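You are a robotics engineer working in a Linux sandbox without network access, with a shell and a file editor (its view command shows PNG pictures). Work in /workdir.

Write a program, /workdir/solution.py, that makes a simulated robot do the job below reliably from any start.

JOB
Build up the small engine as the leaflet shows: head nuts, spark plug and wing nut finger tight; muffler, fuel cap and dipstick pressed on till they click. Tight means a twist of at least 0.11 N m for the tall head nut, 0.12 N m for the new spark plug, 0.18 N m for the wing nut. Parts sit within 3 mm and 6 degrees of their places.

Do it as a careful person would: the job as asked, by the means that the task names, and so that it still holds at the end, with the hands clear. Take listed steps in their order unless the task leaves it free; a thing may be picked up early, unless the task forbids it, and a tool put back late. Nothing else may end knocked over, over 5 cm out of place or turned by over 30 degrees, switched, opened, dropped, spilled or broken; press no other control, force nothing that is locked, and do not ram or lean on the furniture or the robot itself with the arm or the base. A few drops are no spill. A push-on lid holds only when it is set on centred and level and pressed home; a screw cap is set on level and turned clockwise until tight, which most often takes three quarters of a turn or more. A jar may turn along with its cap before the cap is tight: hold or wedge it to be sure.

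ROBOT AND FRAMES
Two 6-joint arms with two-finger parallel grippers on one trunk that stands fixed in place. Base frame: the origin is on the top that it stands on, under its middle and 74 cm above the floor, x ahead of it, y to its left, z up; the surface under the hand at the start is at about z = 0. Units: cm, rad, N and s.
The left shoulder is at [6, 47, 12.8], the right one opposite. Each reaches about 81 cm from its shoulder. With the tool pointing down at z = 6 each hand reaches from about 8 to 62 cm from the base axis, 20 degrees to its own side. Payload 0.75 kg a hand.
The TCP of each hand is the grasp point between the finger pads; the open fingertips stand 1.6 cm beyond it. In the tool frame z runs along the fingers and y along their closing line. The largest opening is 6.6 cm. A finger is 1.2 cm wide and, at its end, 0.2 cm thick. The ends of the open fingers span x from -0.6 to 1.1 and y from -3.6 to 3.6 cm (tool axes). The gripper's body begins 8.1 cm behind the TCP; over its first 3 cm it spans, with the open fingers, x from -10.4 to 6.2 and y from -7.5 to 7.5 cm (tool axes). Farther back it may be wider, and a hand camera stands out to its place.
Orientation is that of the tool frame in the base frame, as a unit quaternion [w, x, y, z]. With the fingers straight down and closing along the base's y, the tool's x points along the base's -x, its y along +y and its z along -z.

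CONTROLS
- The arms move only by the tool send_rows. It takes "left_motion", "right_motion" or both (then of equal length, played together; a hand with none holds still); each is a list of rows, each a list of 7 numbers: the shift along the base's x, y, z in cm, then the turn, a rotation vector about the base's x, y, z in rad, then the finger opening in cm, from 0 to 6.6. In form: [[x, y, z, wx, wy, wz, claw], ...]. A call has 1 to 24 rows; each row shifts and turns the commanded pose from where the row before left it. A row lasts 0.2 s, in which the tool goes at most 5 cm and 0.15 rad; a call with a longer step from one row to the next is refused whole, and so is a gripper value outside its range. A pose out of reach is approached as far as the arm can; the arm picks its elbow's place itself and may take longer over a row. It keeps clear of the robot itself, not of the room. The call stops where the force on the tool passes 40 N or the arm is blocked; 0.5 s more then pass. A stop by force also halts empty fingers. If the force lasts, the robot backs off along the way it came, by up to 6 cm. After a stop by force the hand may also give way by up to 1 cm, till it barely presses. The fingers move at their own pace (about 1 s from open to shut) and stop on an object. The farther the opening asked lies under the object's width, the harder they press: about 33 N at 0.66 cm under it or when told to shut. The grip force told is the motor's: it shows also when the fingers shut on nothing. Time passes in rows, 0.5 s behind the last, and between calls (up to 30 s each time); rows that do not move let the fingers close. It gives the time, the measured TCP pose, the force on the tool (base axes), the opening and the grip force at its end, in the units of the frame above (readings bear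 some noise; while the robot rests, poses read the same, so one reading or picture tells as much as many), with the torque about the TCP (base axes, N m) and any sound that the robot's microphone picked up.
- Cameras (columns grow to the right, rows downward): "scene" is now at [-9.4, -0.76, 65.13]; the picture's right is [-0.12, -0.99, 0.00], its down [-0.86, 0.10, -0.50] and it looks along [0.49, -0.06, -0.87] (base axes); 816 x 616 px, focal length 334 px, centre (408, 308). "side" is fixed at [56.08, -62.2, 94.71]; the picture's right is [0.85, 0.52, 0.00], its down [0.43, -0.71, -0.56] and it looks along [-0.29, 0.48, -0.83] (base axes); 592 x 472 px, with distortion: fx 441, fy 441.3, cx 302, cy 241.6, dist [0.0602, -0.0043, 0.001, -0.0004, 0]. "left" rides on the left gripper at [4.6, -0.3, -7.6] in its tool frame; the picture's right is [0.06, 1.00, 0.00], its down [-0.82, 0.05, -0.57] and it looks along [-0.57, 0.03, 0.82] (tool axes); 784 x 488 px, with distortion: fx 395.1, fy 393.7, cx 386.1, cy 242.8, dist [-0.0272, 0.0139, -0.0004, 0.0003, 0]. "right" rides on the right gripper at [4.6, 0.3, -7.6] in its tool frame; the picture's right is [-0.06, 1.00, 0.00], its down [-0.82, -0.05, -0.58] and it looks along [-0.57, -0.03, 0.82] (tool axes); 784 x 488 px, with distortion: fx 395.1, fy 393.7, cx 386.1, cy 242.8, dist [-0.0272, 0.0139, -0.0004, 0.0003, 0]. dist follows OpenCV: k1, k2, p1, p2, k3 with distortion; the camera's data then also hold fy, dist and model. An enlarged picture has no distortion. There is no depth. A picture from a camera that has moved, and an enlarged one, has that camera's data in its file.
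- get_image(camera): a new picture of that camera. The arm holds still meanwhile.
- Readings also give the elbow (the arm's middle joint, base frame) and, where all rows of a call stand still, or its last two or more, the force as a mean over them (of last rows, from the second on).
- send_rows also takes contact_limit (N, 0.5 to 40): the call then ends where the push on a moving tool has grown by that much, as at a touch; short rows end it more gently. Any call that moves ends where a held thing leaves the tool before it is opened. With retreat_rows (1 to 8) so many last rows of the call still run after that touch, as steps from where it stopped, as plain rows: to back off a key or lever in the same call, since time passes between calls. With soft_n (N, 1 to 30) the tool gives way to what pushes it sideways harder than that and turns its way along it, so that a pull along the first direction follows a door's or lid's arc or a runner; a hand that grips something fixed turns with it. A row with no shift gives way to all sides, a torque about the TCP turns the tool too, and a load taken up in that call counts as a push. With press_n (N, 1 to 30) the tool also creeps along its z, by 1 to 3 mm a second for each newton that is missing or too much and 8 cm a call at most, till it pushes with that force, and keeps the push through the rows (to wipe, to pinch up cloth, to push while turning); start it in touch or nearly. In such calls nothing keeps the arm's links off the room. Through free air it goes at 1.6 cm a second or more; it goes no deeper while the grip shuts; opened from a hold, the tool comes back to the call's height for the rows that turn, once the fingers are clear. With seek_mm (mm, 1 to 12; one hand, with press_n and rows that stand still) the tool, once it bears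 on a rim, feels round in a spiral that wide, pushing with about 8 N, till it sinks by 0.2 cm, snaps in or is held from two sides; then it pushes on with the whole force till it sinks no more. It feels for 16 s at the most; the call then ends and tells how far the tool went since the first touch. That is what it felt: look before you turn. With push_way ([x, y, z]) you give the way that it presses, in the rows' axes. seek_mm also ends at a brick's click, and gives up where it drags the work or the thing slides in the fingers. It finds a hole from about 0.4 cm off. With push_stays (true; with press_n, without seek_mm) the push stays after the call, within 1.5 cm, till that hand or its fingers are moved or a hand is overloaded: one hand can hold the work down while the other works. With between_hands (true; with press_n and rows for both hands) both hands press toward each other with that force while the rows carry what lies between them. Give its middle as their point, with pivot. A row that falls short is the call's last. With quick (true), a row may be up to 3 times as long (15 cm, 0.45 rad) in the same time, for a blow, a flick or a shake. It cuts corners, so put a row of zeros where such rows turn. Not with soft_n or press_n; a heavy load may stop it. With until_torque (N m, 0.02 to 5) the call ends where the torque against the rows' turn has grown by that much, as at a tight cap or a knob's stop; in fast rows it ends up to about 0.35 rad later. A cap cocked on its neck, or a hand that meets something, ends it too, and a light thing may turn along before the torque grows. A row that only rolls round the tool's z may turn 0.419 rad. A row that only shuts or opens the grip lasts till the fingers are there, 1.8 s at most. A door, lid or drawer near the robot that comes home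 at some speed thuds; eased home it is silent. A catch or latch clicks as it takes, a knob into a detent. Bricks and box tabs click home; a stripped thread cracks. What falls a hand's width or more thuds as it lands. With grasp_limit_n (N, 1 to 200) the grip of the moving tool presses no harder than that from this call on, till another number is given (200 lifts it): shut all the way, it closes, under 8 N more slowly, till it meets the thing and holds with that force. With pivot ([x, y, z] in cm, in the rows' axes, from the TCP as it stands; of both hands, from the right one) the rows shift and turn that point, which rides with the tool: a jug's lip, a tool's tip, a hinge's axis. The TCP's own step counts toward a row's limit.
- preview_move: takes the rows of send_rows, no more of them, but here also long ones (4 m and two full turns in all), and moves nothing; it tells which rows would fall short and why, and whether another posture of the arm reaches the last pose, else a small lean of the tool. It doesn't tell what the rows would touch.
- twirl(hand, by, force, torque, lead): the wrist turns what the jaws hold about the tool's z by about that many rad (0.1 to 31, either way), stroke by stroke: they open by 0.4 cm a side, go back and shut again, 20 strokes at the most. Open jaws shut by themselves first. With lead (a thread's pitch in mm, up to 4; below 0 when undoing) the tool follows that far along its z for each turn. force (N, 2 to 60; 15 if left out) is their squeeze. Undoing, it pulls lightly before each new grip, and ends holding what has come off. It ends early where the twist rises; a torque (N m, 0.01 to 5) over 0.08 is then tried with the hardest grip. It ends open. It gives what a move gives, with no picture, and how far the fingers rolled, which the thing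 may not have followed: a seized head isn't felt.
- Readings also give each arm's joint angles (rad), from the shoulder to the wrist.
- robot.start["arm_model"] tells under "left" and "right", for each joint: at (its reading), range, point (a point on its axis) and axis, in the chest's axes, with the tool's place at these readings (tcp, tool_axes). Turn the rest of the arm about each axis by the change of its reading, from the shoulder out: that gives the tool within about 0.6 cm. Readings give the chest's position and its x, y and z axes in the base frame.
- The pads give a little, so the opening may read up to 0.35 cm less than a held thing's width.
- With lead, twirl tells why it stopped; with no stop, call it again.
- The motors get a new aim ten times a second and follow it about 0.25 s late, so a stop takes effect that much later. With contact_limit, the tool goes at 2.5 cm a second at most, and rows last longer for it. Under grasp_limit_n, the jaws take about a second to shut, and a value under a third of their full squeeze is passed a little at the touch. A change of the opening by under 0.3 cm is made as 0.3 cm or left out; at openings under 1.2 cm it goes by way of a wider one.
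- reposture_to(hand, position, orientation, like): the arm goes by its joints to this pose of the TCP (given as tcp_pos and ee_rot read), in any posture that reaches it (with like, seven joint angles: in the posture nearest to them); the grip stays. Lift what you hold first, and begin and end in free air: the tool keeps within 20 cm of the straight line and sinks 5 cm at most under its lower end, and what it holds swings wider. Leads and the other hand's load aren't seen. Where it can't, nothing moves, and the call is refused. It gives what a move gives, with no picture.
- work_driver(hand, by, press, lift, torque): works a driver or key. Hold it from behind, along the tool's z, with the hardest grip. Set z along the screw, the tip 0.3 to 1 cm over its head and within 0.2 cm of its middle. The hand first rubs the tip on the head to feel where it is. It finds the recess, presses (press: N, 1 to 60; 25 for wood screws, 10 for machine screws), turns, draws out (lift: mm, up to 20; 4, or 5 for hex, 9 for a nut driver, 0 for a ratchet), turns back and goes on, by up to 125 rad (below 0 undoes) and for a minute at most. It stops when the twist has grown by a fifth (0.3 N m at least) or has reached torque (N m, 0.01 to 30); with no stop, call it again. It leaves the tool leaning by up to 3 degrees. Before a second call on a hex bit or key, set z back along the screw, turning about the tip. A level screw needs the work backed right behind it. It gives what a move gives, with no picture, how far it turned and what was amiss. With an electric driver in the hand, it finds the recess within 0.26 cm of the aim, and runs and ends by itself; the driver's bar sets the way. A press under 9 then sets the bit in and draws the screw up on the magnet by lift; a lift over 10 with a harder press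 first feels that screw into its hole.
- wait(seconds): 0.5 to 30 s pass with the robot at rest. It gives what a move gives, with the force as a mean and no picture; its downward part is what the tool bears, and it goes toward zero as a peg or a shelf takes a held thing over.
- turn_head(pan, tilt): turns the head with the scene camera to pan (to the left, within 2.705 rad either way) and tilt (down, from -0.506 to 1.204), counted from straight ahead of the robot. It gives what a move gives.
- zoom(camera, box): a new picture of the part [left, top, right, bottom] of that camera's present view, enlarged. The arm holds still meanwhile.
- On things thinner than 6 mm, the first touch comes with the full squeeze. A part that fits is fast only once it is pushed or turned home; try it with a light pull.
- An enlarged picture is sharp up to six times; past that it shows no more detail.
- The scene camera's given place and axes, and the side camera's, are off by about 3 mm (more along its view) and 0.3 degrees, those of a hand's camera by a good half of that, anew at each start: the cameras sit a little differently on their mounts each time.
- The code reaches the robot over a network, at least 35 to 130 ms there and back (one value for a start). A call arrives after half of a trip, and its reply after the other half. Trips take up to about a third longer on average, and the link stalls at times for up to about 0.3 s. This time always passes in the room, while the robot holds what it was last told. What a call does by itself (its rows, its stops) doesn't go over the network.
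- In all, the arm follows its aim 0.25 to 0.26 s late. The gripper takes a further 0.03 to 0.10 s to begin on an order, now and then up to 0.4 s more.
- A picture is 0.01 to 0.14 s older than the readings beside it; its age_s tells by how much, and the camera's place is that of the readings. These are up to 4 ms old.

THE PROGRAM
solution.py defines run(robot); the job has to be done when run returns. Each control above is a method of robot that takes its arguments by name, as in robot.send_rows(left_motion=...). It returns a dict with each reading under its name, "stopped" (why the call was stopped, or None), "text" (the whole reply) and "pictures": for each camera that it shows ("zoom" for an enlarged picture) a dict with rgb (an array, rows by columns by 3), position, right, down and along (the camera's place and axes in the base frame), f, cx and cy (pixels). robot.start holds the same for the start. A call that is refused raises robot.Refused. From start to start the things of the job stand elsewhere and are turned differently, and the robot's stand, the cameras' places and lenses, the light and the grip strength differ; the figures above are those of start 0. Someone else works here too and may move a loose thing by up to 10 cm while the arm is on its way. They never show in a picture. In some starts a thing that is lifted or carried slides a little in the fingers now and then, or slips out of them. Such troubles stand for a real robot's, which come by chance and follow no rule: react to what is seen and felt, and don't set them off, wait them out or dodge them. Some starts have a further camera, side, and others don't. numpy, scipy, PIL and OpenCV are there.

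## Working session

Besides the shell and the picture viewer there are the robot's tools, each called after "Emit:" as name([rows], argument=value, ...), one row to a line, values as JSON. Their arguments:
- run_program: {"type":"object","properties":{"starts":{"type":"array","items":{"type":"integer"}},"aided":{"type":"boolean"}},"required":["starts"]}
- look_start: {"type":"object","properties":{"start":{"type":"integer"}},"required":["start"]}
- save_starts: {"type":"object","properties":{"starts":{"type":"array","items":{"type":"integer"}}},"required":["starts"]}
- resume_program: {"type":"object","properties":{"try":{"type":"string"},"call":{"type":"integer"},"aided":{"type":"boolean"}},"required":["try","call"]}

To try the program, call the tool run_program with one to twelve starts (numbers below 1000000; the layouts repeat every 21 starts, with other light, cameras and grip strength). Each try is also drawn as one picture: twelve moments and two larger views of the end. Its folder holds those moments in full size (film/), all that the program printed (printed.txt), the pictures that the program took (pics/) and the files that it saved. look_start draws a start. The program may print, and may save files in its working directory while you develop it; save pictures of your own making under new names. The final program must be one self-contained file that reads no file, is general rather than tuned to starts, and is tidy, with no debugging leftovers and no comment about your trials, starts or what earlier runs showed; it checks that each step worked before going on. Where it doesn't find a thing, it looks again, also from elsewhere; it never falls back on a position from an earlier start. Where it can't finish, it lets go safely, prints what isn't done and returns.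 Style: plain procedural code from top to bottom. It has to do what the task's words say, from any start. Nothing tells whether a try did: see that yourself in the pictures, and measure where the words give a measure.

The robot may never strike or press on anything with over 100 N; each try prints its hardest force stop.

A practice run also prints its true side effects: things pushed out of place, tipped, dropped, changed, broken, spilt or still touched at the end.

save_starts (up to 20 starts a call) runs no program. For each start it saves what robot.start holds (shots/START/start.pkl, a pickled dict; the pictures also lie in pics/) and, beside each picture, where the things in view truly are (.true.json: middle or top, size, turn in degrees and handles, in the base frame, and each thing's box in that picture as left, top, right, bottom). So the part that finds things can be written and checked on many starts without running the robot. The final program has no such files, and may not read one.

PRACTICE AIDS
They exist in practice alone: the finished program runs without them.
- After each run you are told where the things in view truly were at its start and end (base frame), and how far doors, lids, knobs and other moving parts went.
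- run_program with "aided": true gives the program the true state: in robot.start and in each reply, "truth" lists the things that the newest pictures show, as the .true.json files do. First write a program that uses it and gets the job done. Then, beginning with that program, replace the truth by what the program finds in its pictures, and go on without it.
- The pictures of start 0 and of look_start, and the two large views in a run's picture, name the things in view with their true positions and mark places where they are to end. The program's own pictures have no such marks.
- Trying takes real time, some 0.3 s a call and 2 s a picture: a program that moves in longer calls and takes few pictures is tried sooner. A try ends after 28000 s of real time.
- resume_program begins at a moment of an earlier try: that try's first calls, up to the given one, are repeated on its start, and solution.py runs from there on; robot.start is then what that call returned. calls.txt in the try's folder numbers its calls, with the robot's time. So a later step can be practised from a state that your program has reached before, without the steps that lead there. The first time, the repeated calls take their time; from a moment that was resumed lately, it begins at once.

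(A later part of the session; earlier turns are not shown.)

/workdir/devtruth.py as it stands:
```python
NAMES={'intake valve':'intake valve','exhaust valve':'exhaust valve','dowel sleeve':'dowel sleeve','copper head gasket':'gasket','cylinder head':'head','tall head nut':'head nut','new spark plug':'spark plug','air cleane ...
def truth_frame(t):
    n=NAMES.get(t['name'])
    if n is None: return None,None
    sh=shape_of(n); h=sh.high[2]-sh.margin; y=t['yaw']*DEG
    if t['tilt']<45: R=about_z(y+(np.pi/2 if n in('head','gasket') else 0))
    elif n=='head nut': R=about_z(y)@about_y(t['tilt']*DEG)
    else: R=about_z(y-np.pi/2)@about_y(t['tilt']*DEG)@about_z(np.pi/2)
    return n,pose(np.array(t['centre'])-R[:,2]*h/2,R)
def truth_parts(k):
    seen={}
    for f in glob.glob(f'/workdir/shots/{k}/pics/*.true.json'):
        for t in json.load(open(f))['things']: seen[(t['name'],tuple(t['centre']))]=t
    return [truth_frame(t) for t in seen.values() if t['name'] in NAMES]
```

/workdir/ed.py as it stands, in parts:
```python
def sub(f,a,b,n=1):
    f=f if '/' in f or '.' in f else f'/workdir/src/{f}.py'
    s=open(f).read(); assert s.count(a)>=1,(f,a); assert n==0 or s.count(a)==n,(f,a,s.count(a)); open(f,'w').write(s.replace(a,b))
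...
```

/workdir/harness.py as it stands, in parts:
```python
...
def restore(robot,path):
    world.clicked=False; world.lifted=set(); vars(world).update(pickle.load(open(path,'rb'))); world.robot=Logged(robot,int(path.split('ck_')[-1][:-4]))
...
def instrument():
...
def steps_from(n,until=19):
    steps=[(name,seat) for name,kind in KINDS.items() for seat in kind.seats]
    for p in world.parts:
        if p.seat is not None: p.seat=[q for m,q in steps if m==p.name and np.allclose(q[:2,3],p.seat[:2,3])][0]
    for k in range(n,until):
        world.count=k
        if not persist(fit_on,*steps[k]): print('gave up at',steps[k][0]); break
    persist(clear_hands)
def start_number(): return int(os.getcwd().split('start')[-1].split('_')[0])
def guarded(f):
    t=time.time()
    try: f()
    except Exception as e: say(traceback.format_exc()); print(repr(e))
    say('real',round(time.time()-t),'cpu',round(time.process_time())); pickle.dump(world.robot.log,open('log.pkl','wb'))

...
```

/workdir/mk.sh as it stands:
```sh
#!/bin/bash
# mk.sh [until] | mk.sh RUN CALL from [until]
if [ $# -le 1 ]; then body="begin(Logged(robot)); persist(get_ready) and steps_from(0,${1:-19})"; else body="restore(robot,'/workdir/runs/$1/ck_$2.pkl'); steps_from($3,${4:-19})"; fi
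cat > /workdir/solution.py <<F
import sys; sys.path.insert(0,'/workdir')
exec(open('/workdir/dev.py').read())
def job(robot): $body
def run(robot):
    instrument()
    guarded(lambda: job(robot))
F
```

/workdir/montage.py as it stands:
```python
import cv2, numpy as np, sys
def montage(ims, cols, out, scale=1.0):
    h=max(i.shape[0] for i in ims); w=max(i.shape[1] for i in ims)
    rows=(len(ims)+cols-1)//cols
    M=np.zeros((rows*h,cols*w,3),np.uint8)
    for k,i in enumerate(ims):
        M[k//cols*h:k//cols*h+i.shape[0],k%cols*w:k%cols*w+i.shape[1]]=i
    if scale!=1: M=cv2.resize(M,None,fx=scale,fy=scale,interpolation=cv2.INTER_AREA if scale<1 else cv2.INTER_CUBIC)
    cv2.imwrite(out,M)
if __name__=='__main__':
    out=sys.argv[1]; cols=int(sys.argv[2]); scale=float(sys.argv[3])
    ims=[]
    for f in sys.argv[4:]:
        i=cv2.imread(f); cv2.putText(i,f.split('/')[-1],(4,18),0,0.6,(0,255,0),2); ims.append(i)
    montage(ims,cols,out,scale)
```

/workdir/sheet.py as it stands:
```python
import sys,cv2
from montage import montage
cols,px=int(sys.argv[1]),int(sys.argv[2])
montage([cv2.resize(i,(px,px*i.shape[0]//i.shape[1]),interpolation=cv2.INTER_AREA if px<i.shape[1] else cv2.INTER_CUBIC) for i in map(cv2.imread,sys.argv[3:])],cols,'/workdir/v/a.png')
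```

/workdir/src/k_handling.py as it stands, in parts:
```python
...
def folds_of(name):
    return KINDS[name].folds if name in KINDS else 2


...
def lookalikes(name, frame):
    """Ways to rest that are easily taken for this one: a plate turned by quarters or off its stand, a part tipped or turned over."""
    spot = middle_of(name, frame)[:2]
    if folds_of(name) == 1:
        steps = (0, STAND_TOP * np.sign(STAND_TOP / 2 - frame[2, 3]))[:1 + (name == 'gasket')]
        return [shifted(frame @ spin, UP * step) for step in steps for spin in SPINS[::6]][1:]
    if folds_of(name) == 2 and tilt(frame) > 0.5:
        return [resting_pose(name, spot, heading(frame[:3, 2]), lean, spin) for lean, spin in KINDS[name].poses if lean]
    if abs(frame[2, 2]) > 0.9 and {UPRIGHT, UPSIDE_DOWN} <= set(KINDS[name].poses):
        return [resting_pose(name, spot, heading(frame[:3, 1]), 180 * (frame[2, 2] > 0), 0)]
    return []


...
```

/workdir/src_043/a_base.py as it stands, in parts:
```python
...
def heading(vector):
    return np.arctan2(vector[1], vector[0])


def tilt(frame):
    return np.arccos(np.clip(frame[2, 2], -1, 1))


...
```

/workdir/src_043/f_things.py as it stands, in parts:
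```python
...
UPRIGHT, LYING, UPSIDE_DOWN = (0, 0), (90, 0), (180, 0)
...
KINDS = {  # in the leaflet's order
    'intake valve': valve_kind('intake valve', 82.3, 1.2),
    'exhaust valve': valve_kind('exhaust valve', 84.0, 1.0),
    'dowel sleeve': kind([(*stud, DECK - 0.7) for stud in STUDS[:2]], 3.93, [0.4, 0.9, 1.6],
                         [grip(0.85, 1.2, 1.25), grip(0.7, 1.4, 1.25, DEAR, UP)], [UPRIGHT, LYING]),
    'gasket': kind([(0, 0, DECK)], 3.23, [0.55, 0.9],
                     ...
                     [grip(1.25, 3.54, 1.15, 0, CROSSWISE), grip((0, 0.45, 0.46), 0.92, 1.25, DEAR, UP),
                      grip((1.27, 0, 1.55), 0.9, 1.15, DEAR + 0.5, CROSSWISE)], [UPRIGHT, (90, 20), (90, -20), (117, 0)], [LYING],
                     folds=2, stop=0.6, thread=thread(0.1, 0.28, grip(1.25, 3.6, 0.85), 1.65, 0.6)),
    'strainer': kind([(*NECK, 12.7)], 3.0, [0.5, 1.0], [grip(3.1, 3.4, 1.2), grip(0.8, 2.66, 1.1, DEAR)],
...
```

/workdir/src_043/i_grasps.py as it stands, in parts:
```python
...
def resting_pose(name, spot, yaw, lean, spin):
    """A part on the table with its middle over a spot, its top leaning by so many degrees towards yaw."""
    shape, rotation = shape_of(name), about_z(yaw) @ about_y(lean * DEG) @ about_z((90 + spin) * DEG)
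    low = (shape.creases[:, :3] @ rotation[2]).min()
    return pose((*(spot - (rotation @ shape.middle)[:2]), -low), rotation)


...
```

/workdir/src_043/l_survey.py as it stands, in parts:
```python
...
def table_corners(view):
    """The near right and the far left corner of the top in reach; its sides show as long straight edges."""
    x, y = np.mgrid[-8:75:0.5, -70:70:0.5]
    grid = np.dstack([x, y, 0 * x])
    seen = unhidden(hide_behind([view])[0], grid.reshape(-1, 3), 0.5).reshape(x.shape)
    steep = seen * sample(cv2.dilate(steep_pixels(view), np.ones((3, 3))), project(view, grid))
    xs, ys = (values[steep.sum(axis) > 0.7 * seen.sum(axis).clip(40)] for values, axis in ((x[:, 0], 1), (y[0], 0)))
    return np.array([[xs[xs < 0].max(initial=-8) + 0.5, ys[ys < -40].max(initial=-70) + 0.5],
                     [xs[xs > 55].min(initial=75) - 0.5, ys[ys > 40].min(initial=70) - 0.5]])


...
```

View /workdir/v/a.png

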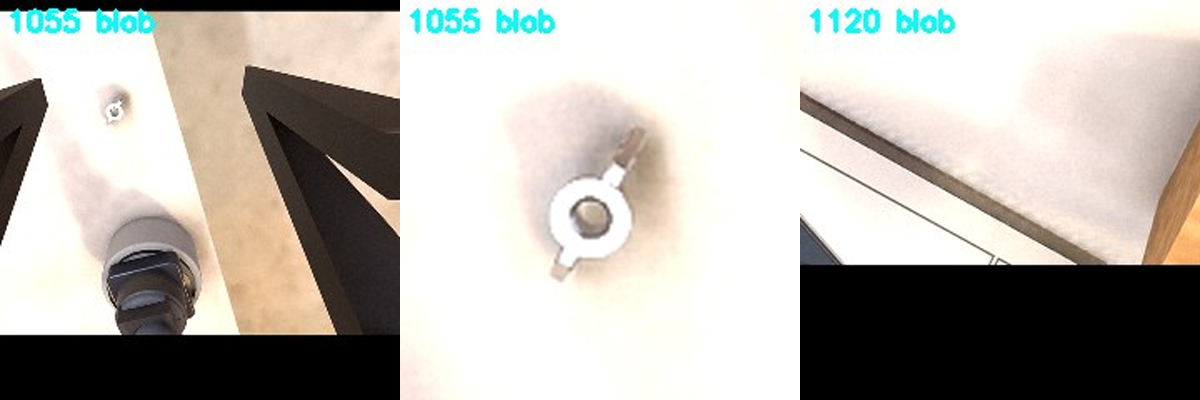

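```bash
cd /workdir && python3 - <<'E'
from ed import *
sub('src/f_things.py',"[UPRIGHT, (90, 20), (90, -20), (117, 0)], [LYING],\n                     folds=2,","[UPRIGHT, (90, 20), (90, -20), (117, 0)],\n                     [LYING, UPSIDE_DOWN], folds=2,")
sub('src/k_handling.py','''    if folds_of(name) == 2 and tilt(frame) > 0.5:
        return [resting_pose(name, spot, heading(frame[:3, 2]), lean, spin) for lean, spin in KINDS[name].poses if lean]
    if abs(frame[2, 2]) > 0.9 and {UPRIGHT, UPSIDE_DOWN} <= set(KINDS[name].poses):
        return [resting_pose(name, spot, heading(frame[:3, 1]), 180 * (frame[2, 2] > 0), 0)]
    return []
''','''    if abs(frame[2, 2]) > 0.9 and {UPRIGHT, UPSIDE_DOWN} <= set(KINDS[name].poses):
        return [resting_pose(name, spot, heading(frame[:3, 1]), 180 * (frame[2, 2] > 0), 0)]
    return [resting_pose(name, spot, heading(frame[:3, 2]), lean, spin) for lean, spin in KINDS[name].poses if lean % 180 and folds_of(name) == 2]
''')
sub('src/l_survey.py',"xs[xs < 0].max(initial=-8)","xs[xs < 0].max(initial=-7)")
E
cat mk4.sh; ls runs/044_start14/ck_1* runs/044_start17/ck_3*; grep -n "def resting_freedom" -A5 src/k_handling.py
```

```text
#!/bin/bash
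# mk4.sh "python call" [RUN CALL]
if [ $# -le 1 ]; then body="begin(Logged(robot)); persist(get_ready) and $1"; else body="restore(robot,'/workdir/runs/$2/ck_$3.pkl'); $1"; fi
cat > /workdir/solution.py <<G
import sys; sys.path.insert(0,'/workdir')
exec(open('/workdir/dev.py').read())
def job(robot): $body
def run(robot):
    instrument()
    guarded(lambda: job(robot))
G
runs/044_start14/ck_1120.pkl
runs/044_start14/ck_1177.pkl
runs/044_start14/ck_1297.pkl
runs/044_start14/ck_1413.pkl
runs/044_start14/ck_1459.pkl
runs/044_start14/ck_1501.pkl
runs/044_start14/ck_1529.pkl
runs/044_start14/ck_1565.pkl
runs/044_start14/ck_1735.pkl
runs/044_start14/ck_181.pkl
runs/044_start14/ck_1860.pkl
runs/044_start14/ck_1914.pkl
runs/044_start17/ck_316.pkl
runs/044_start17/ck_350.pkl
51:def resting_freedom(name, frame, reach, height=0.15):
52-    lying = tilt(frame) > 0.5
53-    turns = [0.1 if lying and folds_of(name) == 2 else 0.012, 0.012, min(0.3 * reach, 0.2) * bool(lying or folds_of(name))]
54-    return freedom(middle_of(name, frame), [reach, reach, height], turns, about_z(heading(frame[:3, 2])))
55-
56-
```

```bash
cd /workdir && cat > solution.py <<'G'
import sys; sys.path.insert(0,'/workdir')
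exec(open('/workdir/dev.py').read())
def job(robot):
    if start_number()==14:
        restore(robot,'/workdir/runs/044_start14/ck_1120.pkl'); world.table[0,0]=-6.5; steps_from(14,15)
    else:
        restore(robot,'/workdir/runs/044_start17/ck_350.pkl'); steps_from(4,6)
def run(robot):
    instrument()
    guarded(lambda: job(robot))
G
```

```text
(no output)
```

Emit:
resume_program(try="044_start17", call=350, aided=true)

```text
start 17: the program ran to its end; ended at 624 s after 114 calls; force stops 0; side effects: none; picture: runs/045_start17/film.png
truly, at the start (base frame, cm): intake valve middle [41.7, -12.0, 0.7], turned -95.0 degrees; exhaust valve middle [35.8, -26.4, 0.7], turned -110.0 degrees; dowel sleeve middle [17.6, 35.3, 0.7], turned -100.0 degrees; dowel sleeve middle [34.7, 29.5, 0.7], turned -61.0 degrees; copper head gasket middle [46.4, 27.2, 1.3], turned -116.0 degrees; cylinder head middle [49.7, 10.3, 1.5], turned -119.0 degrees; air cleaner pan middle [25.8, -41.8, 0.7], turned 97.0 degrees; pleated element middle [45.3, -4.2, 1.8], turned -99.0 degrees; air cleaner lid middle [31.8, -19.1, 0.6], turned 87.0 degrees; tank strainer middle [10.6, 32.7, 1.6], turned -147.0 degrees; tall head nut middle [51.6, -2.3, 0.9], turned -18.0 degrees; tall head nut middle [43.5, -41.2, 0.9], turned 127.0 degrees; tall head nut middle [27.7, -25.5, 0.9], turned 34.0 degrees; tall head nut middle [20.8, -11.7, 0.9], turned 1.0 degrees; new spark plug middle [45.4, -29.0, 6.4], turned -96.0 degrees; wing nut middle [23.4, -20.3, 0.8], turned 114.0 degrees
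truly, at the end (base frame, cm): intake valve middle [30.4, -0.1, 12.5], turned -43.0 degrees; exhaust valve middle [33.6, -0.1, 12.5], turned 167.0 degrees; dowel sleeve middle [35.6, -1.5, 16.0], turned 104.0 degrees; dowel sleeve middle [29.0, 6.5, 16.0], turned -104.0 degrees; copper head gasket middle [32.0, 2.4, 16.1], turned -90.0 degrees; cylinder head middle [32.1, 2.4, 17.7], turned -90.0 degrees; air cleaner pan middle [25.8, -41.8, 0.7], turned 97.0 degrees; pleated element middle [45.3, -4.2, 1.8], turned -99.0 degrees; air cleaner lid middle [31.8, -19.1, 0.6], turned 87.0 degrees; tank strainer middle [10.6, 32.7, 1.6], turned -147.0 degrees; tall head nut middle [51.6, -2.3, 0.9], turned -18.0 degrees; tall head nut middle [43.5, -41.2, 0.9], turned 127.0 degrees; tall head nut middle [27.7, -25.5, 0.9], turned 34.0 degrees; tall head nut middle [20.8, -11.7, 0.9], turned 1.0 degrees; new spark plug middle [45.4, -29.0, 6.4], turned -96.0 degrees; wing nut middle [23.4, -20.3, 0.8], turned 114.0 degrees
```

Emit:
resume_program(try="044_start14", call=1120, aided=true)

```text
start 14: the program ran to its end; ended at 1759 s after 188 calls; force stops 2, the hardest at 65 N; side effects: none; picture: runs/046_start14/film.png
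truly, at the start (base frame, cm): intake valve middle [20.5, -31.7, 0.7], turned 91.0 degrees; exhaust valve middle [13.8, -4.4, 0.7], turned -55.0 degrees; dowel sleeve middle [55.3, 27.1, 0.7], turned 144.0 degrees; dowel sleeve middle [39.4, 25.1, 0.7], turned -20.0 degrees; copper head gasket middle [52.2, 16.3, 1.3], turned -94.0 degrees; cylinder head middle [25.9, 25.7, 1.5], turned 94.0 degrees; air cleaner pan middle [6.8, -21.1, 0.7], turned -134.0 degrees; pleated element middle [27.0, -44.6, 1.8], turned 128.0 degrees; air cleaner lid middle [36.9, -46.8, 0.6], turned 57.0 degrees; tank strainer middle [45.3, 27.7, 1.6], turned 5.0 degrees; tall head nut middle [13.3, 14.1, 0.9], turned 112.0 degrees; tall head nut middle [20.5, 7.1, 0.9], turned -96.0 degrees; tall head nut middle [49.2, -4.2, 0.9], turned 41.0 degrees; tall head nut middle [33.9, -31.0, 0.9], turned -55.0 degrees; new spark plug middle [44.0, -25.6, 6.4], turned -75.0 degrees; wing nut middle [22.2, -7.3, 0.7], turned -18.0 degrees
truly, at the end (base frame, cm): intake valve middle [30.4, -0.1, 12.5], turned -98.0 degrees; exhaust valve middle [15.4, -3.2, 0.6], turned -40.0 degrees; dowel sleeve middle [30.5, 8.6, 2.3], turned -150.0 degrees; dowel sleeve middle [35.6, -1.5, 16.0], turned -24.0 degrees; copper head gasket middle [32.1, 2.4, 16.1], turned -90.0 degrees; cylinder head middle [32.0, 2.4, 17.7], turned -90.0 degrees; air cleaner pan middle [29.1, -7.9, 15.7], turned -119.0 degrees; pleated element middle [29.1, -8.0, 17.1], turned -174.0 degrees; air cleaner lid middle [29.1, -8.0, 18.6], turned 71.0 degrees; tank strainer middle [45.3, 27.7, 1.6], turned 5.0 degrees; tall head nut middle [8.0, 14.8, 0.9], turned -123.0 degrees; tall head nut middle [35.6, -1.5, 20.3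], turned 150.0 degrees; tall head nut middle [33.6, 5.6, 19.5], turned -31.0 degrees; tall head nut middle [29.0, 6.5, 20.3], turned -83.0 degrees; new spark plug middle [32.9, -19.1, 0.9], turned 58.0 degrees; wing nut middle [29.0, -8.0, 20.2], turned -126.0 degrees
trouble: the wing nut is not in the hand
```

```bash
cd /workdir; ./lg 046_start14 | cut -c1-190 | grep -av "roll\|over seat" | head -60; grep -ai "force\|stop" runs/046_start14/calls.txt | head -5 | cut -c1-200; head -3 runs/046_start14/calls.txt | cut -c1-200; echo; ./lg 045_start17 | cut -c1-170 | grep -a "STEP\|seated\|plan\|revise\|TROUBLE"
```

```text
[1120|1434s] STEP wing nut
[1133|1439s] found with scene missing []
[1133|1439s] survey: dipstick[46 -30] muffler[38 53] fuel cap[16 25] strainer[45 27] wing nut[23 -7]
[1133|1439s] == checkpoint survey
[1133|1439s] plan wing nut at [22.7 -5.6 0.8] inf
[1133|1439s] plan wing nut at [22.7 -5.6 0.8] 5.20 right lean 34 [0. 0. 1.25] [0.9 0.3 2.3 2.1 0.7 -2.8] [1.7 0.2 2.2 -0.9 0.7 -1.1]
[1136|1466s] part wing nut 0.64 n 263 off [-0.06 -0.04 0.01] [-1. 2.1 -1.5]
[1142|1471s] part wing nut 0.65 n 526 off [-0.06 0.08 -0.02] [-0.9 2. -1.4]
[1148|1476s] part wing nut 0.66 n 750 off [-0.06 0.05 -0.02] [-1. 2.2 -1.4]
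[1157|1487s] fingers (0,) w=0.0 g=24.0 F=[-0.1, 0.5, 2.6] M=[0.15, 0.11, -0.05]
[1159|1488s] held wing nut 0.17 (0.17/0.32) n 147 off [0.01 0.03 0.01] [-0.3 -0.5 -0.2] w=0.0
[1159|1488s] TROUBLE the wing nut is not in the hand ['bring:273', 'take:193', '<lambda>:48', 'sight_held:97']
[1162|1499s] STEP wing nut
[1170|1499s] found with scene missing []
[1170|1499s] survey: dipstick[46 -30] muffler[38 53] fuel cap[16 25] wing nut[23 -6] strainer[45 27]
[1170|1499s] == checkpoint survey
[1170|1499s] plan wing nut at [22.3 -5.3 0.8] inf
[1170|1499s] plan wing nut at [22.3 -5.3 0.8] 5.13 right lean 101 [0. 0.45 0.46] [1.4 0.4 1.9 -0.7 0.8 -1.7] [1.3 0.2 2.1 0.2 0.6 -2.5]
[1173|1523s] part wing nut 0.64 n 223 off [-0.05 0.05 0.01] [-4.9 6. -1.]
[1178|1527s] part wing nut 0.62 n 400 off [-0.02 0.05 -0.08] [-2.5 3.1 -0.4]
[1182|1531s] part wing nut 0.63 n 586 off [-0.03 0.05 -0.06] [-3. 3.3 -0.3]
[1185|1535s] fingers (0,) w=0.82 g=32.8 F=[0.2, 0.5, 0.0] M=[0.0, 0.05, 0.09]
[1187|1536s] held wing nut 0.67 (0.67/0.75) n 80 off [-0.05 0.02 -0.05] [-1.9 -0.9 5.8] w=0.82
[1187|1536s] revise 0.08 0.11
[1191|1544s] fingers (1.92,) w=1.93 g=0.1 F=[-1.9, -1.9, -1.4] M=[0.11, -0.06, -0.09]
[1192|1546s] plan wing nut at [14. -8.3 1.1] 2.86 right lean 75 [0. 0. 1.25] [1. 0.3 2.2 1.2 0.7 1.] [0.6 0.6 1.3 1.2 1.9 -2.]
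[1196|1559s] part wing nut 0.70 n 212 off [0.01 -0.13 -0.23] [1.2 -1.1 -3.5]
[1201|1563s] part wing nut 0.68 n 416 off [0.03 -0.17 -0.15] [0.7 -1.3 -3.6]
[1206|1567s] part wing nut 0.65 n 670 off [0.05 -0.21 -0.03] [-0.6 1.1 -2.6]
[1209|1571s] fingers (0,) w=3.45 g=32.8 F=[-1.0, -1.3, 0.0] M=[-0.01, 0.01, -0.05]
[1211|1572s] held wing nut 0.72 (0.72/0.71) n 211 off [-0.03 -0. 0.02] [0.1 0.6 -0.5] w=3.45
[1211|1572s] revise 0.18 0.02
[1217|1591s] held wing nut 0.61 (0.61/0.61) n 603 off [-0.02 -0.04 -0.1] [-0. -0.2 0.2] w=3.45
[1221|1593s] held wing nut 0.66 (0.66/0.66) n 606 off [0.03 0.01 0.] [0. 0.4 -0.2] w=3.45
[1225|1599s] fingers (4.55,) w=4.55 g=0.2 F=[7.2, 4.5, 0.5] M=[-0.13, 0.04, 0.1]
[1229|1600s] seated wing nut 0.55 0.62 n 697 at [0.02 -0.01 0.55] tilt 0.2
[1234|1611s] seated wing nut 0.54 0.64 n 612 at [0.02 0.01 0.58] tilt 0.6
[1306|1750s] seated wing nut -0.05 0.61 n 669 at [0.01 -0.02 -0.07] tilt 0.6
[1306|1750s] truth [(([-0.19, 0.48, 0.05]), 20.2, -126.0, 0)]
[1306|1750s] == checkpoint done wing nut
[1308|1759s] real 350 cpu 55
1 1.3 s reposture_to
2 2.1 s reposture_to
3 6.4 s send_rows

[350|487s] STEP gasket
[354|490s] seated gasket 0.33 0.73 n 934 at [0.12 0.17 0.4] tilt 4.3
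[354|490s] plan gasket at [32.1 2.6 16.4] 2.59 right lean 15 [0. -4.25 0.1] [1.1 0.6 0.9 -0.3 1.6 -2.1] [1.1 0.5 1. -0.2 1.5 -2.]
[379|522s] revise 0.07 0.01
[403|543s] seated gasket -0.09 0.62 n 743 at [-0.01 -0.04 0.02] tilt 0.8
[403|543s] STEP head
[403|543s] plan head at [49.6 10.1 -0.] 0.45 left lean 15 [0. -0.08 2.75] [-0.7 0.7 1.2 0.1 1. -0.2] [-1.1 0.5 1. 0.2 1.6 -1.1]
[436|587s] revise 0.31 0.00
[462|614s] seated head -0.08 0.71 n 2720 at [0.07 -0.08 -0.08] tilt 0.2
```

```bash
cd /workdir && ./mk4.sh "[tries(n,KINDS[n].seats[0],3) for n in ('pan','element','lid')] and stage_job([('wing nut',(180,),(0.15,))])"
```

```text
(no output)
```

Emit:
run_program(starts=[14,17], aided=true)

```text
start 14: the program ran to its end; ended at 501 s after 344 calls; force stops 0; side effects: none; picture: runs/047_start14/film.png
truly, at the start (base frame, cm): intake valve middle [20.5, -31.7, 0.7], turned 91.0 degrees; exhaust valve middle [13.8, -4.4, 0.7], turned -55.0 degrees; dowel sleeve middle [55.3, 27.1, 0.7], turned 144.0 degrees; dowel sleeve middle [39.4, 25.1, 0.7], turned -20.0 degrees; copper head gasket middle [52.2, 16.3, 1.3], turned -94.0 degrees; cylinder head middle [25.9, 25.7, 1.5], turned 94.0 degrees; air cleaner pan middle [6.8, -21.1, 0.7], turned -134.0 degrees; pleated element middle [27.0, -44.6, 1.8], turned 128.0 degrees; air cleaner lid middle [36.9, -46.8, 0.6], turned 57.0 degrees; tank strainer middle [45.3, 27.7, 1.6], turned 5.0 degrees; tall head nut middle [13.3, 14.1, 0.9], turned 112.0 degrees; tall head nut middle [20.5, 7.1, 0.9], turned -96.0 degrees; tall head nut middle [49.2, -4.2, 0.9], turned 41.0 degrees; tall head nut middle [33.9, -31.0, 0.9], turned -55.0 degrees; new spark plug middle [44.0, -25.6,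 6.4], turned -75.0 degrees; wing nut middle [22.2, -7.3, 0.7], turned -18.0 degrees
truly, at the end (base frame, cm): intake valve middle [20.5, -31.7, 0.7], turned 91.0 degrees; exhaust valve middle [13.8, -4.4, 0.7], turned -55.0 degrees; dowel sleeve middle [55.3, 27.1, 0.7], turned 144.0 degrees; dowel sleeve middle [39.4, 25.1, 0.7], turned -20.0 degrees; copper head gasket middle [52.2, 16.3, 1.3], turned -94.0 degrees; cylinder head middle [25.9, 25.7, 1.5], turned 94.0 degrees; air cleaner pan middle [29.0, -8.0, 15.7], turned -164.0 degrees; pleated element middle [29.0, -8.0, 17.1], turned -173.0 degrees; air cleaner lid middle [29.0, -8.0, 18.6], turned 117.0 degrees; tank strainer middle [45.3, 27.7, 1.6], turned 5.0 degrees; tall head nut middle [13.3, 14.1, 0.9], turned 112.0 degrees; tall head nut middle [20.5, 7.1, 0.9], turned -96.0 degrees; tall head nut middle [49.2, -4.2, 0.9], turned 41.0 degrees; tall head nut middle [33.9, -31.0, 0.9], turned -55.0 degrees; new spark plug middle [44.0, -25.6, 6.4], turned -75.0 degrees; wing nut middle [29.0, -8.0, 20.8], turned 75.0 degrees

start 17: the program ran to its end; ended at 440 s after 330 calls; force stops 0; side effects: none; picture: runs/047_start17/film.png
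truly, at the start (base frame, cm): intake valve middle [41.7, -12.0, 0.7], turned -95.0 degrees; exhaust valve middle [35.8, -26.4, 0.7], turned -110.0 degrees; dowel sleeve middle [17.6, 35.3, 0.7], turned -100.0 degrees; dowel sleeve middle [34.7, 29.5, 0.7], turned -61.0 degrees; copper head gasket middle [46.4, 27.2, 1.3], turned -116.0 degrees; cylinder head middle [49.7, 10.3, 1.5], turned -119.0 degrees; air cleaner pan middle [25.8, -41.8, 0.7], turned 97.0 degrees; pleated element middle [45.3, -4.2, 1.8], turned -99.0 degrees; air cleaner lid middle [31.8, -19.1, 0.6], turned 87.0 degrees; tank strainer middle [10.6, 32.7, 1.6], turned -147.0 degrees; tall head nut middle [51.6, -2.3, 0.9], turned -18.0 degrees; tall head nut middle [43.5, -41.2, 0.9], turned 127.0 degrees; tall head nut middle [27.7, -25.5, 0.9], turned 34.0 degrees; tall head nut middle [20.8, -11.7, 0.9], turned 1.0 degrees; new spark plug middle [45.4, -29.0, 6.4], turned -96.0 degrees; wing nut middle [23.4, -20.3, 0.8], turned 114.0 degrees
truly, at the end (base frame, cm): intake valve middle [41.7, -12.0, 0.7], turned -95.0 degrees; exhaust valve middle [35.8, -26.4, 0.7], turned -110.0 degrees; dowel sleeve middle [17.6, 35.3, 0.7], turned -100.0 degrees; dowel sleeve middle [34.7, 29.5, 0.7], turned -61.0 degrees; copper head gasket middle [46.4, 27.2, 1.3], turned -116.0 degrees; cylinder head middle [49.7, 10.3, 1.5], turned -119.0 degrees; air cleaner pan middle [29.1, -8.0, 15.7], turned 142.0 degrees; pleated element middle [29.1, -7.9, 17.1], turned -159.0 degrees; air cleaner lid middle [29.0, -8.0, 18.6], turned 72.0 degrees; tank strainer middle [10.6, 32.7, 1.6], turned -147.0 degrees; tall head nut middle [51.6, -2.3, 0.9], turned -18.0 degrees; tall head nut middle [43.5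, -41.2, 0.9], turned 127.0 degrees; tall head nut middle [27.7, -25.5, 0.9], turned 34.0 degrees; tall head nut middle [20.8, -11.7, 0.9], turned 1.0 degrees; new spark plug middle [45.4, -29.0, 6.4], turned -96.0 degrees; wing nut middle [29.0, -8.0, 20.8], turned -121.0 degrees
```

```bash
cd /workdir; for s in 14 17; do echo == $s; ./lg 047_start$s | awk '/STEP stage/{p=1} p' | grep -a "DROP\|TROUBLE\|STEP\|plan\|FAILED\|staging\|revise\|REV\|seated\|!\|held\| part " | cut -c1-170 | uniq -f1 | head -40; done
```

```text
== 14
[177|256s] STEP stage wing nut
[177|256s] plan wing nut at [22.6 -6.8 0.8] inf
[177|256s] TROUBLE staging no staging
[179|264s] STEP wing nut
[179|264s] plan wing nut at [22.6 -6.8 0.8] inf
[179|264s] plan wing nut at [22.6 -6.8 0.8] 4.69 right lean 87 [0. 0.45 0.46] [1.4 0.4 1.8 -0.5 1. -1.2] [1.3 0.2 2.2 -0.8 0.8 0.1]
[182|276s] part wing nut 0.61 n 222 off [-0.07 0.1 -0.01] [0.9 3.4 -0.1]
[185|278s] part wing nut 0.62 n 412 off [-0.05 0.16 -0.16] [3.7 10.9 0.1]
[185|278s] plan wing nut at [22.6 -6.6 0.8] inf
[185|278s] plan wing nut at [22.6 -6.6 0.8] 5.24 left lean 86 [0. 0.45 0.46] [-1.4 0.8 1.1 0.5 1.2 1.7] [0. 0.3 2. -0.7 1.1 0.]
[190|303s] part wing nut 0.58 n 220 off [0.11 -0.18 -0.12] [-3.8 -5.9 -0.2]
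[198|310s] part wing nut 0.59 n 384 off [0.12 -0.17 -0.16] [-1.4 -4.1 -0.]
[203|315s] part wing nut 0.57 n 535 off [0.09 -0.15 -0.05] [-2.3 -6. -0.1]
[207|320s] held wing nut 0.71 (0.71/0.80) n 86 off [0.15 0.01 0.06] [2.2 -0.2 -6.3] w=0.82
[207|320s] revise 0.08 0.12
[214|344s] plan wing nut at [41.8 35.2 1.1] 3.17 left lean 75 [0. 0. 1.25] [0.1 0.2 2.3 -1.2 0.8 2.2] [-1.5 0.6 1.3 1.4 1.2 1.4]
[216|348s] part wing nut 0.60 n 261 off [0.19 -0.17 0.] [0.2 -0.1 0.1]
[218|349s] part wing nut 0.63 n 516 off [0.16 -0.09 0.05] [0.4 -0.4 0.7]
[220|352s] part wing nut 0.63 n 765 off [0.12 -0.01 0.11] [0.9 -1.3 2.]
[224|357s] held wing nut 0.04 (0.04/0.05) n 67 off [0.01 0.01 0.01] [0. -0.1 0.2] w=0.0
[224|357s] TROUBLE the wing nut is not in the hand ['bring:277', 'take:193', '<lambda>:48', 'sight_held:97']
[225|362s] STEP wing nut
[276|418s] plan wing nut at [44. 30.8 0.8] inf
[276|418s] plan wing nut at [44. 30.8 0.8] 5.35 left lean 90 [0. 0.45 0.46] [-0.5 0.5 1.6 0.1 1.2 0.6] [-0.5 0.1 2.3 0.7 0.5 -0.]
[278|425s] part wing nut 0.56 n 215 off [-0.02 -0.02 0.04] [-0.9 -0.4 -0.8]
[281|427s] part wing nut 0.59 n 400 off [-0.03 -0.01 -0.09] [-4. -1.9 -0.]
[284|430s] part wing nut 0.59 n 579 off [-0.03 -0.01 -0.14] [-4.4 -2. 0.2]
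[293|439s] held wing nut 0.72 (0.72/0.73) n 93 off [0.11 0.03 -0.01] [-1.1 0. -1.8] w=0.85
[293|439s] revise 0.18 0.03
[298|448s] plan wing nut at [42.2 36.5 1.1] 3.16 left lean 90 [0. 0. 1.25] [-0.5 0.2 2.2 0.7 0.7 1.5] [-1.5 0.6 1.4 1.7 1.3 -2.]
[300|452s] part wing nut 0.50 n 255 off [0.01 0.02 0.] [0.7 0.2 0.8]
[306|457s] part wing nut 0.49 n 520 off [-0.02 -0.01 0.1] [0.4 0.1 -0.1]
[309|460s] part wing nut 0.51 n 769 off [-0.02 0. 0.04] [0.8 -0.4 -0.1]
[314|466s] held wing nut 0.59 (0.59/0.60) n 222 off [0.02 0.02 0.] [0. 0.5 -0.4] w=3.45
[314|466s] revise 0.16 0.01
[320|481s] held wing nut 0.59 (0.59/0.59) n 521 off [-0.02 -0.05 -0.02] [-0. -2.5 -0.3] w=3.45
[324|483s] held wing nut 0.54 (0.54/0.54) n 520 off [0. 0.06 0.05] [-0. -0.4 1.] w=3.45
[344|500s] seated wing nut 0.53 0.54 n 727 at [0.04 0. 0.53] tilt 0.9
== 17
[198|270s] STEP stage wing nut
[199|270s] plan wing nut at [22.4 -20.7 0.7] 1.91 right lean 135 [0. 0. 1.25] [1.4 0.1 2.6 -1.6 0.6 -0.7] [1. 0.3 2.2 1.2 0.8 -2.2]
[203|282s] part wing nut 0.67 n 251 off [0.07 -0. 0.09] [0.1 0.1 -0.]
[207|285s] part wing nut 0.63 n 512 off [0.09 -0. 0.05] [0.5 0.3 0.1]
[209|287s] part wing nut 0.64 n 770 off [0.12 0.02 -0.01] [0.8 0.2 0.3]
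[215|294s] held wing nut 0.75 (0.75/0.76) n 215 off [-0.03 0.02 -0.] [-0.6 0.2 0.6] w=3.44
[215|294s] staging at 180 0.15
[224|315s] DROP wing nut []
[224|315s] STEP wing nut
[266|354s] plan wing nut at [11.4 -9.1 2.] inf
[266|354s] plan wing nut at [11.4 -9.1 2.] 3.99 right lean 142 [0. 0. 1.25] [1.1 0.2 2.2 1. 0.7 1.1] [1.3 0.5 1.6 0.3 1.3 -2.6]
[268|363s] part wing nut 0.56 n 245 off [0.1 0.03 0.06] [0.3 0.8 0.6]
[273|367s] part wing nut 0.51 n 497 off [0.13 -0.01 0.16] [-0.3 0.8 1.]
[278|371s] part wing nut 0.54 n 698 off [0.11 0. 0.1] [0.5 0.5 0.5]
[284|377s] held wing nut 0.76 (0.76/0.76) n 171 off [0.09 -0.08 -0.] [-0.2 0.6 -0.2] w=3.44
[284|377s] revise 0.10 0.01
[290|395s] plan wing nut at [12.3 -8.5 1.1] 2.92 right lean 82 [0. 0. 1.25] [1.7 0.2 2.2 -1. 0.7 -1.2] [0.6 0.6 1.3 1.3 1.9 -2.]
[292|400s] part wing nut 0.71 n 230 off [-0.24 -0.18 -0.22] [-0.9 -0.7 -3.7]
[298|404s] part wing nut 0.72 n 479 off [-0.24 -0.17 -0.22] [-1.2 -1.3 -3.9]
[304|409s] part wing nut 0.71 n 725 off [-0.25 -0.18 -0.21] [-0.9 -1.3 -3.7]
[311|416s] held wing nut 0.68 (0.68/0.65) n 226 off [-0. 0.05 -0.03] [0. 0.5 0.] w=3.44
[311|416s] revise 0.27 0.01
[317|429s] held wing nut 0.64 (0.64/0.65) n 623 off [0.23 0.04 -0.] [-0. 0.1 0.2] w=3.44
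[322|432s] held wing nut 0.66 (0.66/0.66) n 623 off [-0.03 -0. -0.01] [0. -0.1 -0.1] w=3.44
[330|440s] seated wing nut 0.56 0.63 n 722 at [0.02 0. 0.56] tilt 0.6
```

```bash
cd /workdir && for f in runs/0[34]*_start*/log.txt; do grep -a "plan wing nut\|held wing nut\|fingers (0,)" $f | awk -v f=$(echo $f | cut -d/ -f2) '/plan wing/{p=$0; g=1} /held wing/&&g{ sub(/.*\] [0-9.]+ (left|right)/,"",p); print f,$1,$NF,p; g=0}' ; done | cut -c1-120 | awk '{print}' | grep -v "w=3.4" | head -30; echo; for f in runs/0[34]*_start*/log.txt; do grep -a "plan wing nut\|held wing nut" $f | awk '/plan wing/{g=1} /held wing/&&g{print $NF; g=0}'; done | cut -c1-5 | sort | uniq -c; rm -f v/a.png; python3 sheet.py 4 330 runs/047_start14/ov/02{16,18,20,24}_*wing* runs/046_start14/ov/11{36,42,48,59}_*wing*
```

```text
032_start11 [274|317s] w=1.04  lean 90 [1.3  0.   1.15] [0.7 0.4 1.8 0.6 0.8 1.6] [ 1.4  0.5  1.7 -0.2  1.4 -0.4]
032_start11 [368|436s] w=0.0  lean 67 [0.   0.   1.25] [-1.5  0.9  0.8  0.3  1.2 -1. ] [-1.5  0.8  0.9  1.2  1.5  1.6]
032_start14 [138|202s] w=0.84  lean 80 [0.   0.   0.46] [-1.4  0.9  0.9  0.4  1.3  1.9] [-0.1  0.4  1.8 -0.4  1.2 -0.5]
032_start8 [196|243s] w=0.89  lean 95 [1.3  0.   1.15] [0.5 0.2 2.2 0.6 0.6 1.7] [ 0.3  0.1  2.3 -0.4  1.  -0.7]
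033_start11 [167|209s] w=0.86  lean 87 [0.   0.45 0.46] [0.7 0.4 1.8 0.6 0.9 1.7] [ 1.3  0.2  2.1 -0.2  1.  -0.5]
033_start14 [80|139s] w=0.85  lean 86 [0.   0.45 0.46] [-1.4  0.8  1.1  0.4  1.2  1.8] [-0.2  0.3  1.9 -0.1  1.  -0.7]
033_start14 [162|258s] w=0.0  lean 94 [0.   0.   1.25] [-0.3  0.3  1.8 -0.   1.1 -2.4] [-0.3  0.4  1.8  0.1  1.2  2.1]
033_start18 [304|297s] w=3.14  lean 69 [0.   0.   1.25] [ 1.5 -0.1  2.6  0.1  1.1  0.2] [0.7 0.  2.4 0.6 0.9 1.1]
033_start18 [355|354s] w=3.38  lean 88 [0.   0.   1.25] [ 0.9  0.   2.3  0.1  0.8 -0.8] [ 1.1 -0.1  2.5 -0.2  0.6 -0.6]
033_start8 [105|155s] w=0.86  lean 93 [0.   0.45 0.46] [0.6 0.2 2.1 0.5 0.7 1.6] [ 0.   0.   2.3 -0.   0.9 -0.7]
033_start8 [138|191s] w=3.33  lean 107 [0.   0.   1.25] [-0.2  0.1  2.3  0.3  1.  -2.6] [1.4 0.7 1.3 0.1 0.8 0.4]
033_start8 [193|286s] w=3.37  lean 84 [0.   0.   1.25] [-1.3  0.2  2.1  0.1  0.7 -0.9] [-1.4  0.3  1.9  0.2  1.1 -0.9]
033_start8 [215|316s] w=3.0  lean 88 [0.   0.   1.25] [-1.3  0.2  2.1 -0.1  0.8  2.2] [-1.4  0.3  1.8  0.2  1.1  1.9]
034_start8 [1078|1420s] w=0.89  lean 41 [1.27 0.   1.55] [0.6 0.9 1.2 0.4 1.9 0.1] [ 1.5  0.9  1.  -0.2  1.9  2.6]
036_start8 [987|1311s] w=0.86  lean 87 [0.   0.45 0.46] [0.5 0.3 2.  0.5 0.8 1.5] [0.4 0.1 2.3 0.8 0.6 2.8]
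037_start14 [994|1441s] w=0.88  lean 52 [1.27 0.   1.55] [ 1.3  0.2  2.3 -1.8  0.3  1.7] [1.  0.3 2.4 1.5 0.8 0.7]
039_start18 [942|1383s] w=0.86  lean 51 [1.27 0.   1.55] [ 1.4  0.1  2.4  0.2  1.3 -2.9] [1.  0.4 2.1 1.  1.2 0.5]
039_start32 [1094|1600s] w=0.86  lean 86 [0.   0.45 0.46] [0.7 0.4 1.8 0.7 0.9 1.5] [0.7 0.1 2.4 1.1 0.3 2.7]
040_start1 [1415|1768s] w=3.08  lean 118 [0.   0.   1.25] [ 0.6  0.4  1.8 -0.   1.  -0.1] [ 0.7  0.3  2.  -0.   0.9  2.5
040_start1 [1435|1794s] w=2.98  lean 82 [0.   0.   1.25] [0.4 0.2 2.2 0.9 0.8 1.3] [ 0.5  0.5  1.5  1.2  2.  -2.1]
040_start6 [1870|2322s] w=0.83  lean 101 [0.   0.45 0.46] [ 0.9  0.3  2.1 -0.7  1.1 -0.7] [0.5 0.2 2.5 1.7 0.7 0.1]
040_start6 [1893|2374s] w=0.88  lean 45 [1.27 0.   1.55] [ 1.3  0.2  2.4 -1.3  0.8  2. ] [0.5 0.2 2.4 1.3 0.7 0.9]
044_start14 [980|1289s] w=0.89  lean 52 [1.27 0.   1.55] [ 1.3  0.2  2.3 -1.8  0.3  1.6] [1.  0.3 2.4 1.5 0.8 0.7]
044_start17 [951|1274s] w=0.84  lean 90 [0.   0.45 0.46] [0.6 0.2 2.1 0.4 0.8 1.7] [ 0.6  0.2  2.1  0.7  0.7 -0. ]
044_start9 [1091|1397s] w=0.82  lean 36 [1.27 0.   1.55] [-1.5  1.1  0.7  0.9  0.5 -0.9] [-1.4  0.8  1.2  0.1  1.8 -0.3]
046_start14 [1159|1488s] w=0.0  lean 34 [0.   0.   1.25] [ 0.9  0.3  2.3  2.1  0.7 -2.8] [ 1.7  0.2  2.2 -0.9  0.7 -1.1]
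046_start14 [1187|1536s] w=0.82  lean 101 [0.   0.45 0.46] [ 1.4  0.4  1.9 -0.7  0.8 -1.7] [ 1.3  0.2  2.1  0.2  0.6 -2.
047_start14 [207|320s] w=0.82  lean 86 [0.   0.45 0.46] [-1.4  0.8  1.1  0.5  1.2  1.7] [ 0.   0.3  2.  -0.7  1.1  0. ]
047_start14 [224|357s] w=0.0  lean 75 [0.   0.   1.25] [ 0.1  0.2  2.3 -1.2  0.8  2.2] [-1.5  0.6  1.3  1.4  1.2  1.4]
047_start14 [293|439s] w=0.85  lean 90 [0.   0.45 0.46] [-0.5  0.5  1.6  0.1  1.2  0.6] [-0.5  0.1  2.3  0.7  0.5 -0. ]

      4 w=0.0
     18 w=0.8
      1 w=1.0
      1 w=2.9
      2 w=3.0
      1 w=3.1
      3 w=3.3
     46 w=3.4
```

View /workdir/v/a.png

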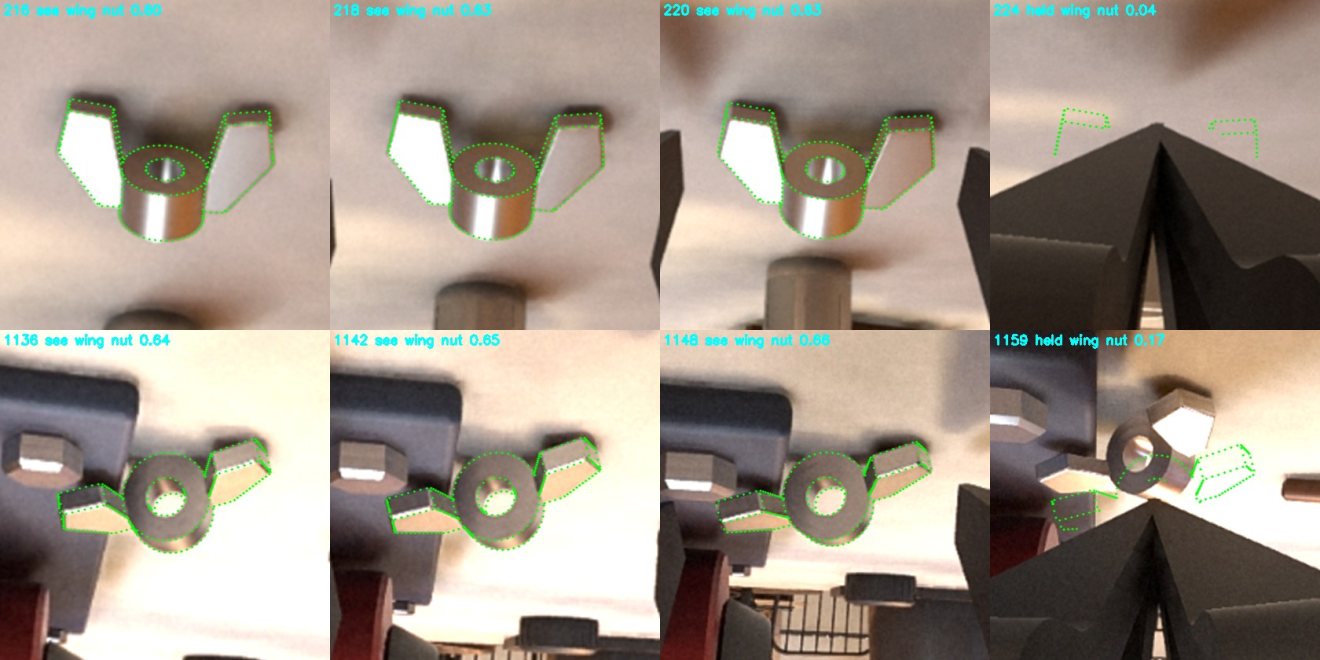

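```bash
cd /workdir && rm -rf src_047 && cp -r src src_047 && ./mk.sh && cat solution.py && cat odd && df -h /workdir | tail -1 && du -sh runs
```

```text
import sys; sys.path.insert(0,'/workdir')
exec(open('/workdir/dev.py').read())
def job(robot): begin(Logged(robot)); persist(get_ready) and steps_from(0,19)
def run(robot):
    instrument()
    guarded(lambda: job(robot))
#!/bin/bash
# odd RUN: anything unusual
for d in /workdir/runs/$1_start*; do echo "== ${d##*_} done $(grep -c 'checkpoint done' $d/log.txt) snaps $(grep -c 'heard=snap' $d/log.txt)"; grep "TROUBLE\|   ! \|Traceback" $d/log.txt | grep -v "preview_move\|heard=snap\|torque grew" | sed 's/; the commanded.*//; s/ (the readings.*//; s/send_rows stopped=stopped//' | cut -c1-170; done
/dev/vda        252G   25G   57G  31% /
24G	runs
```

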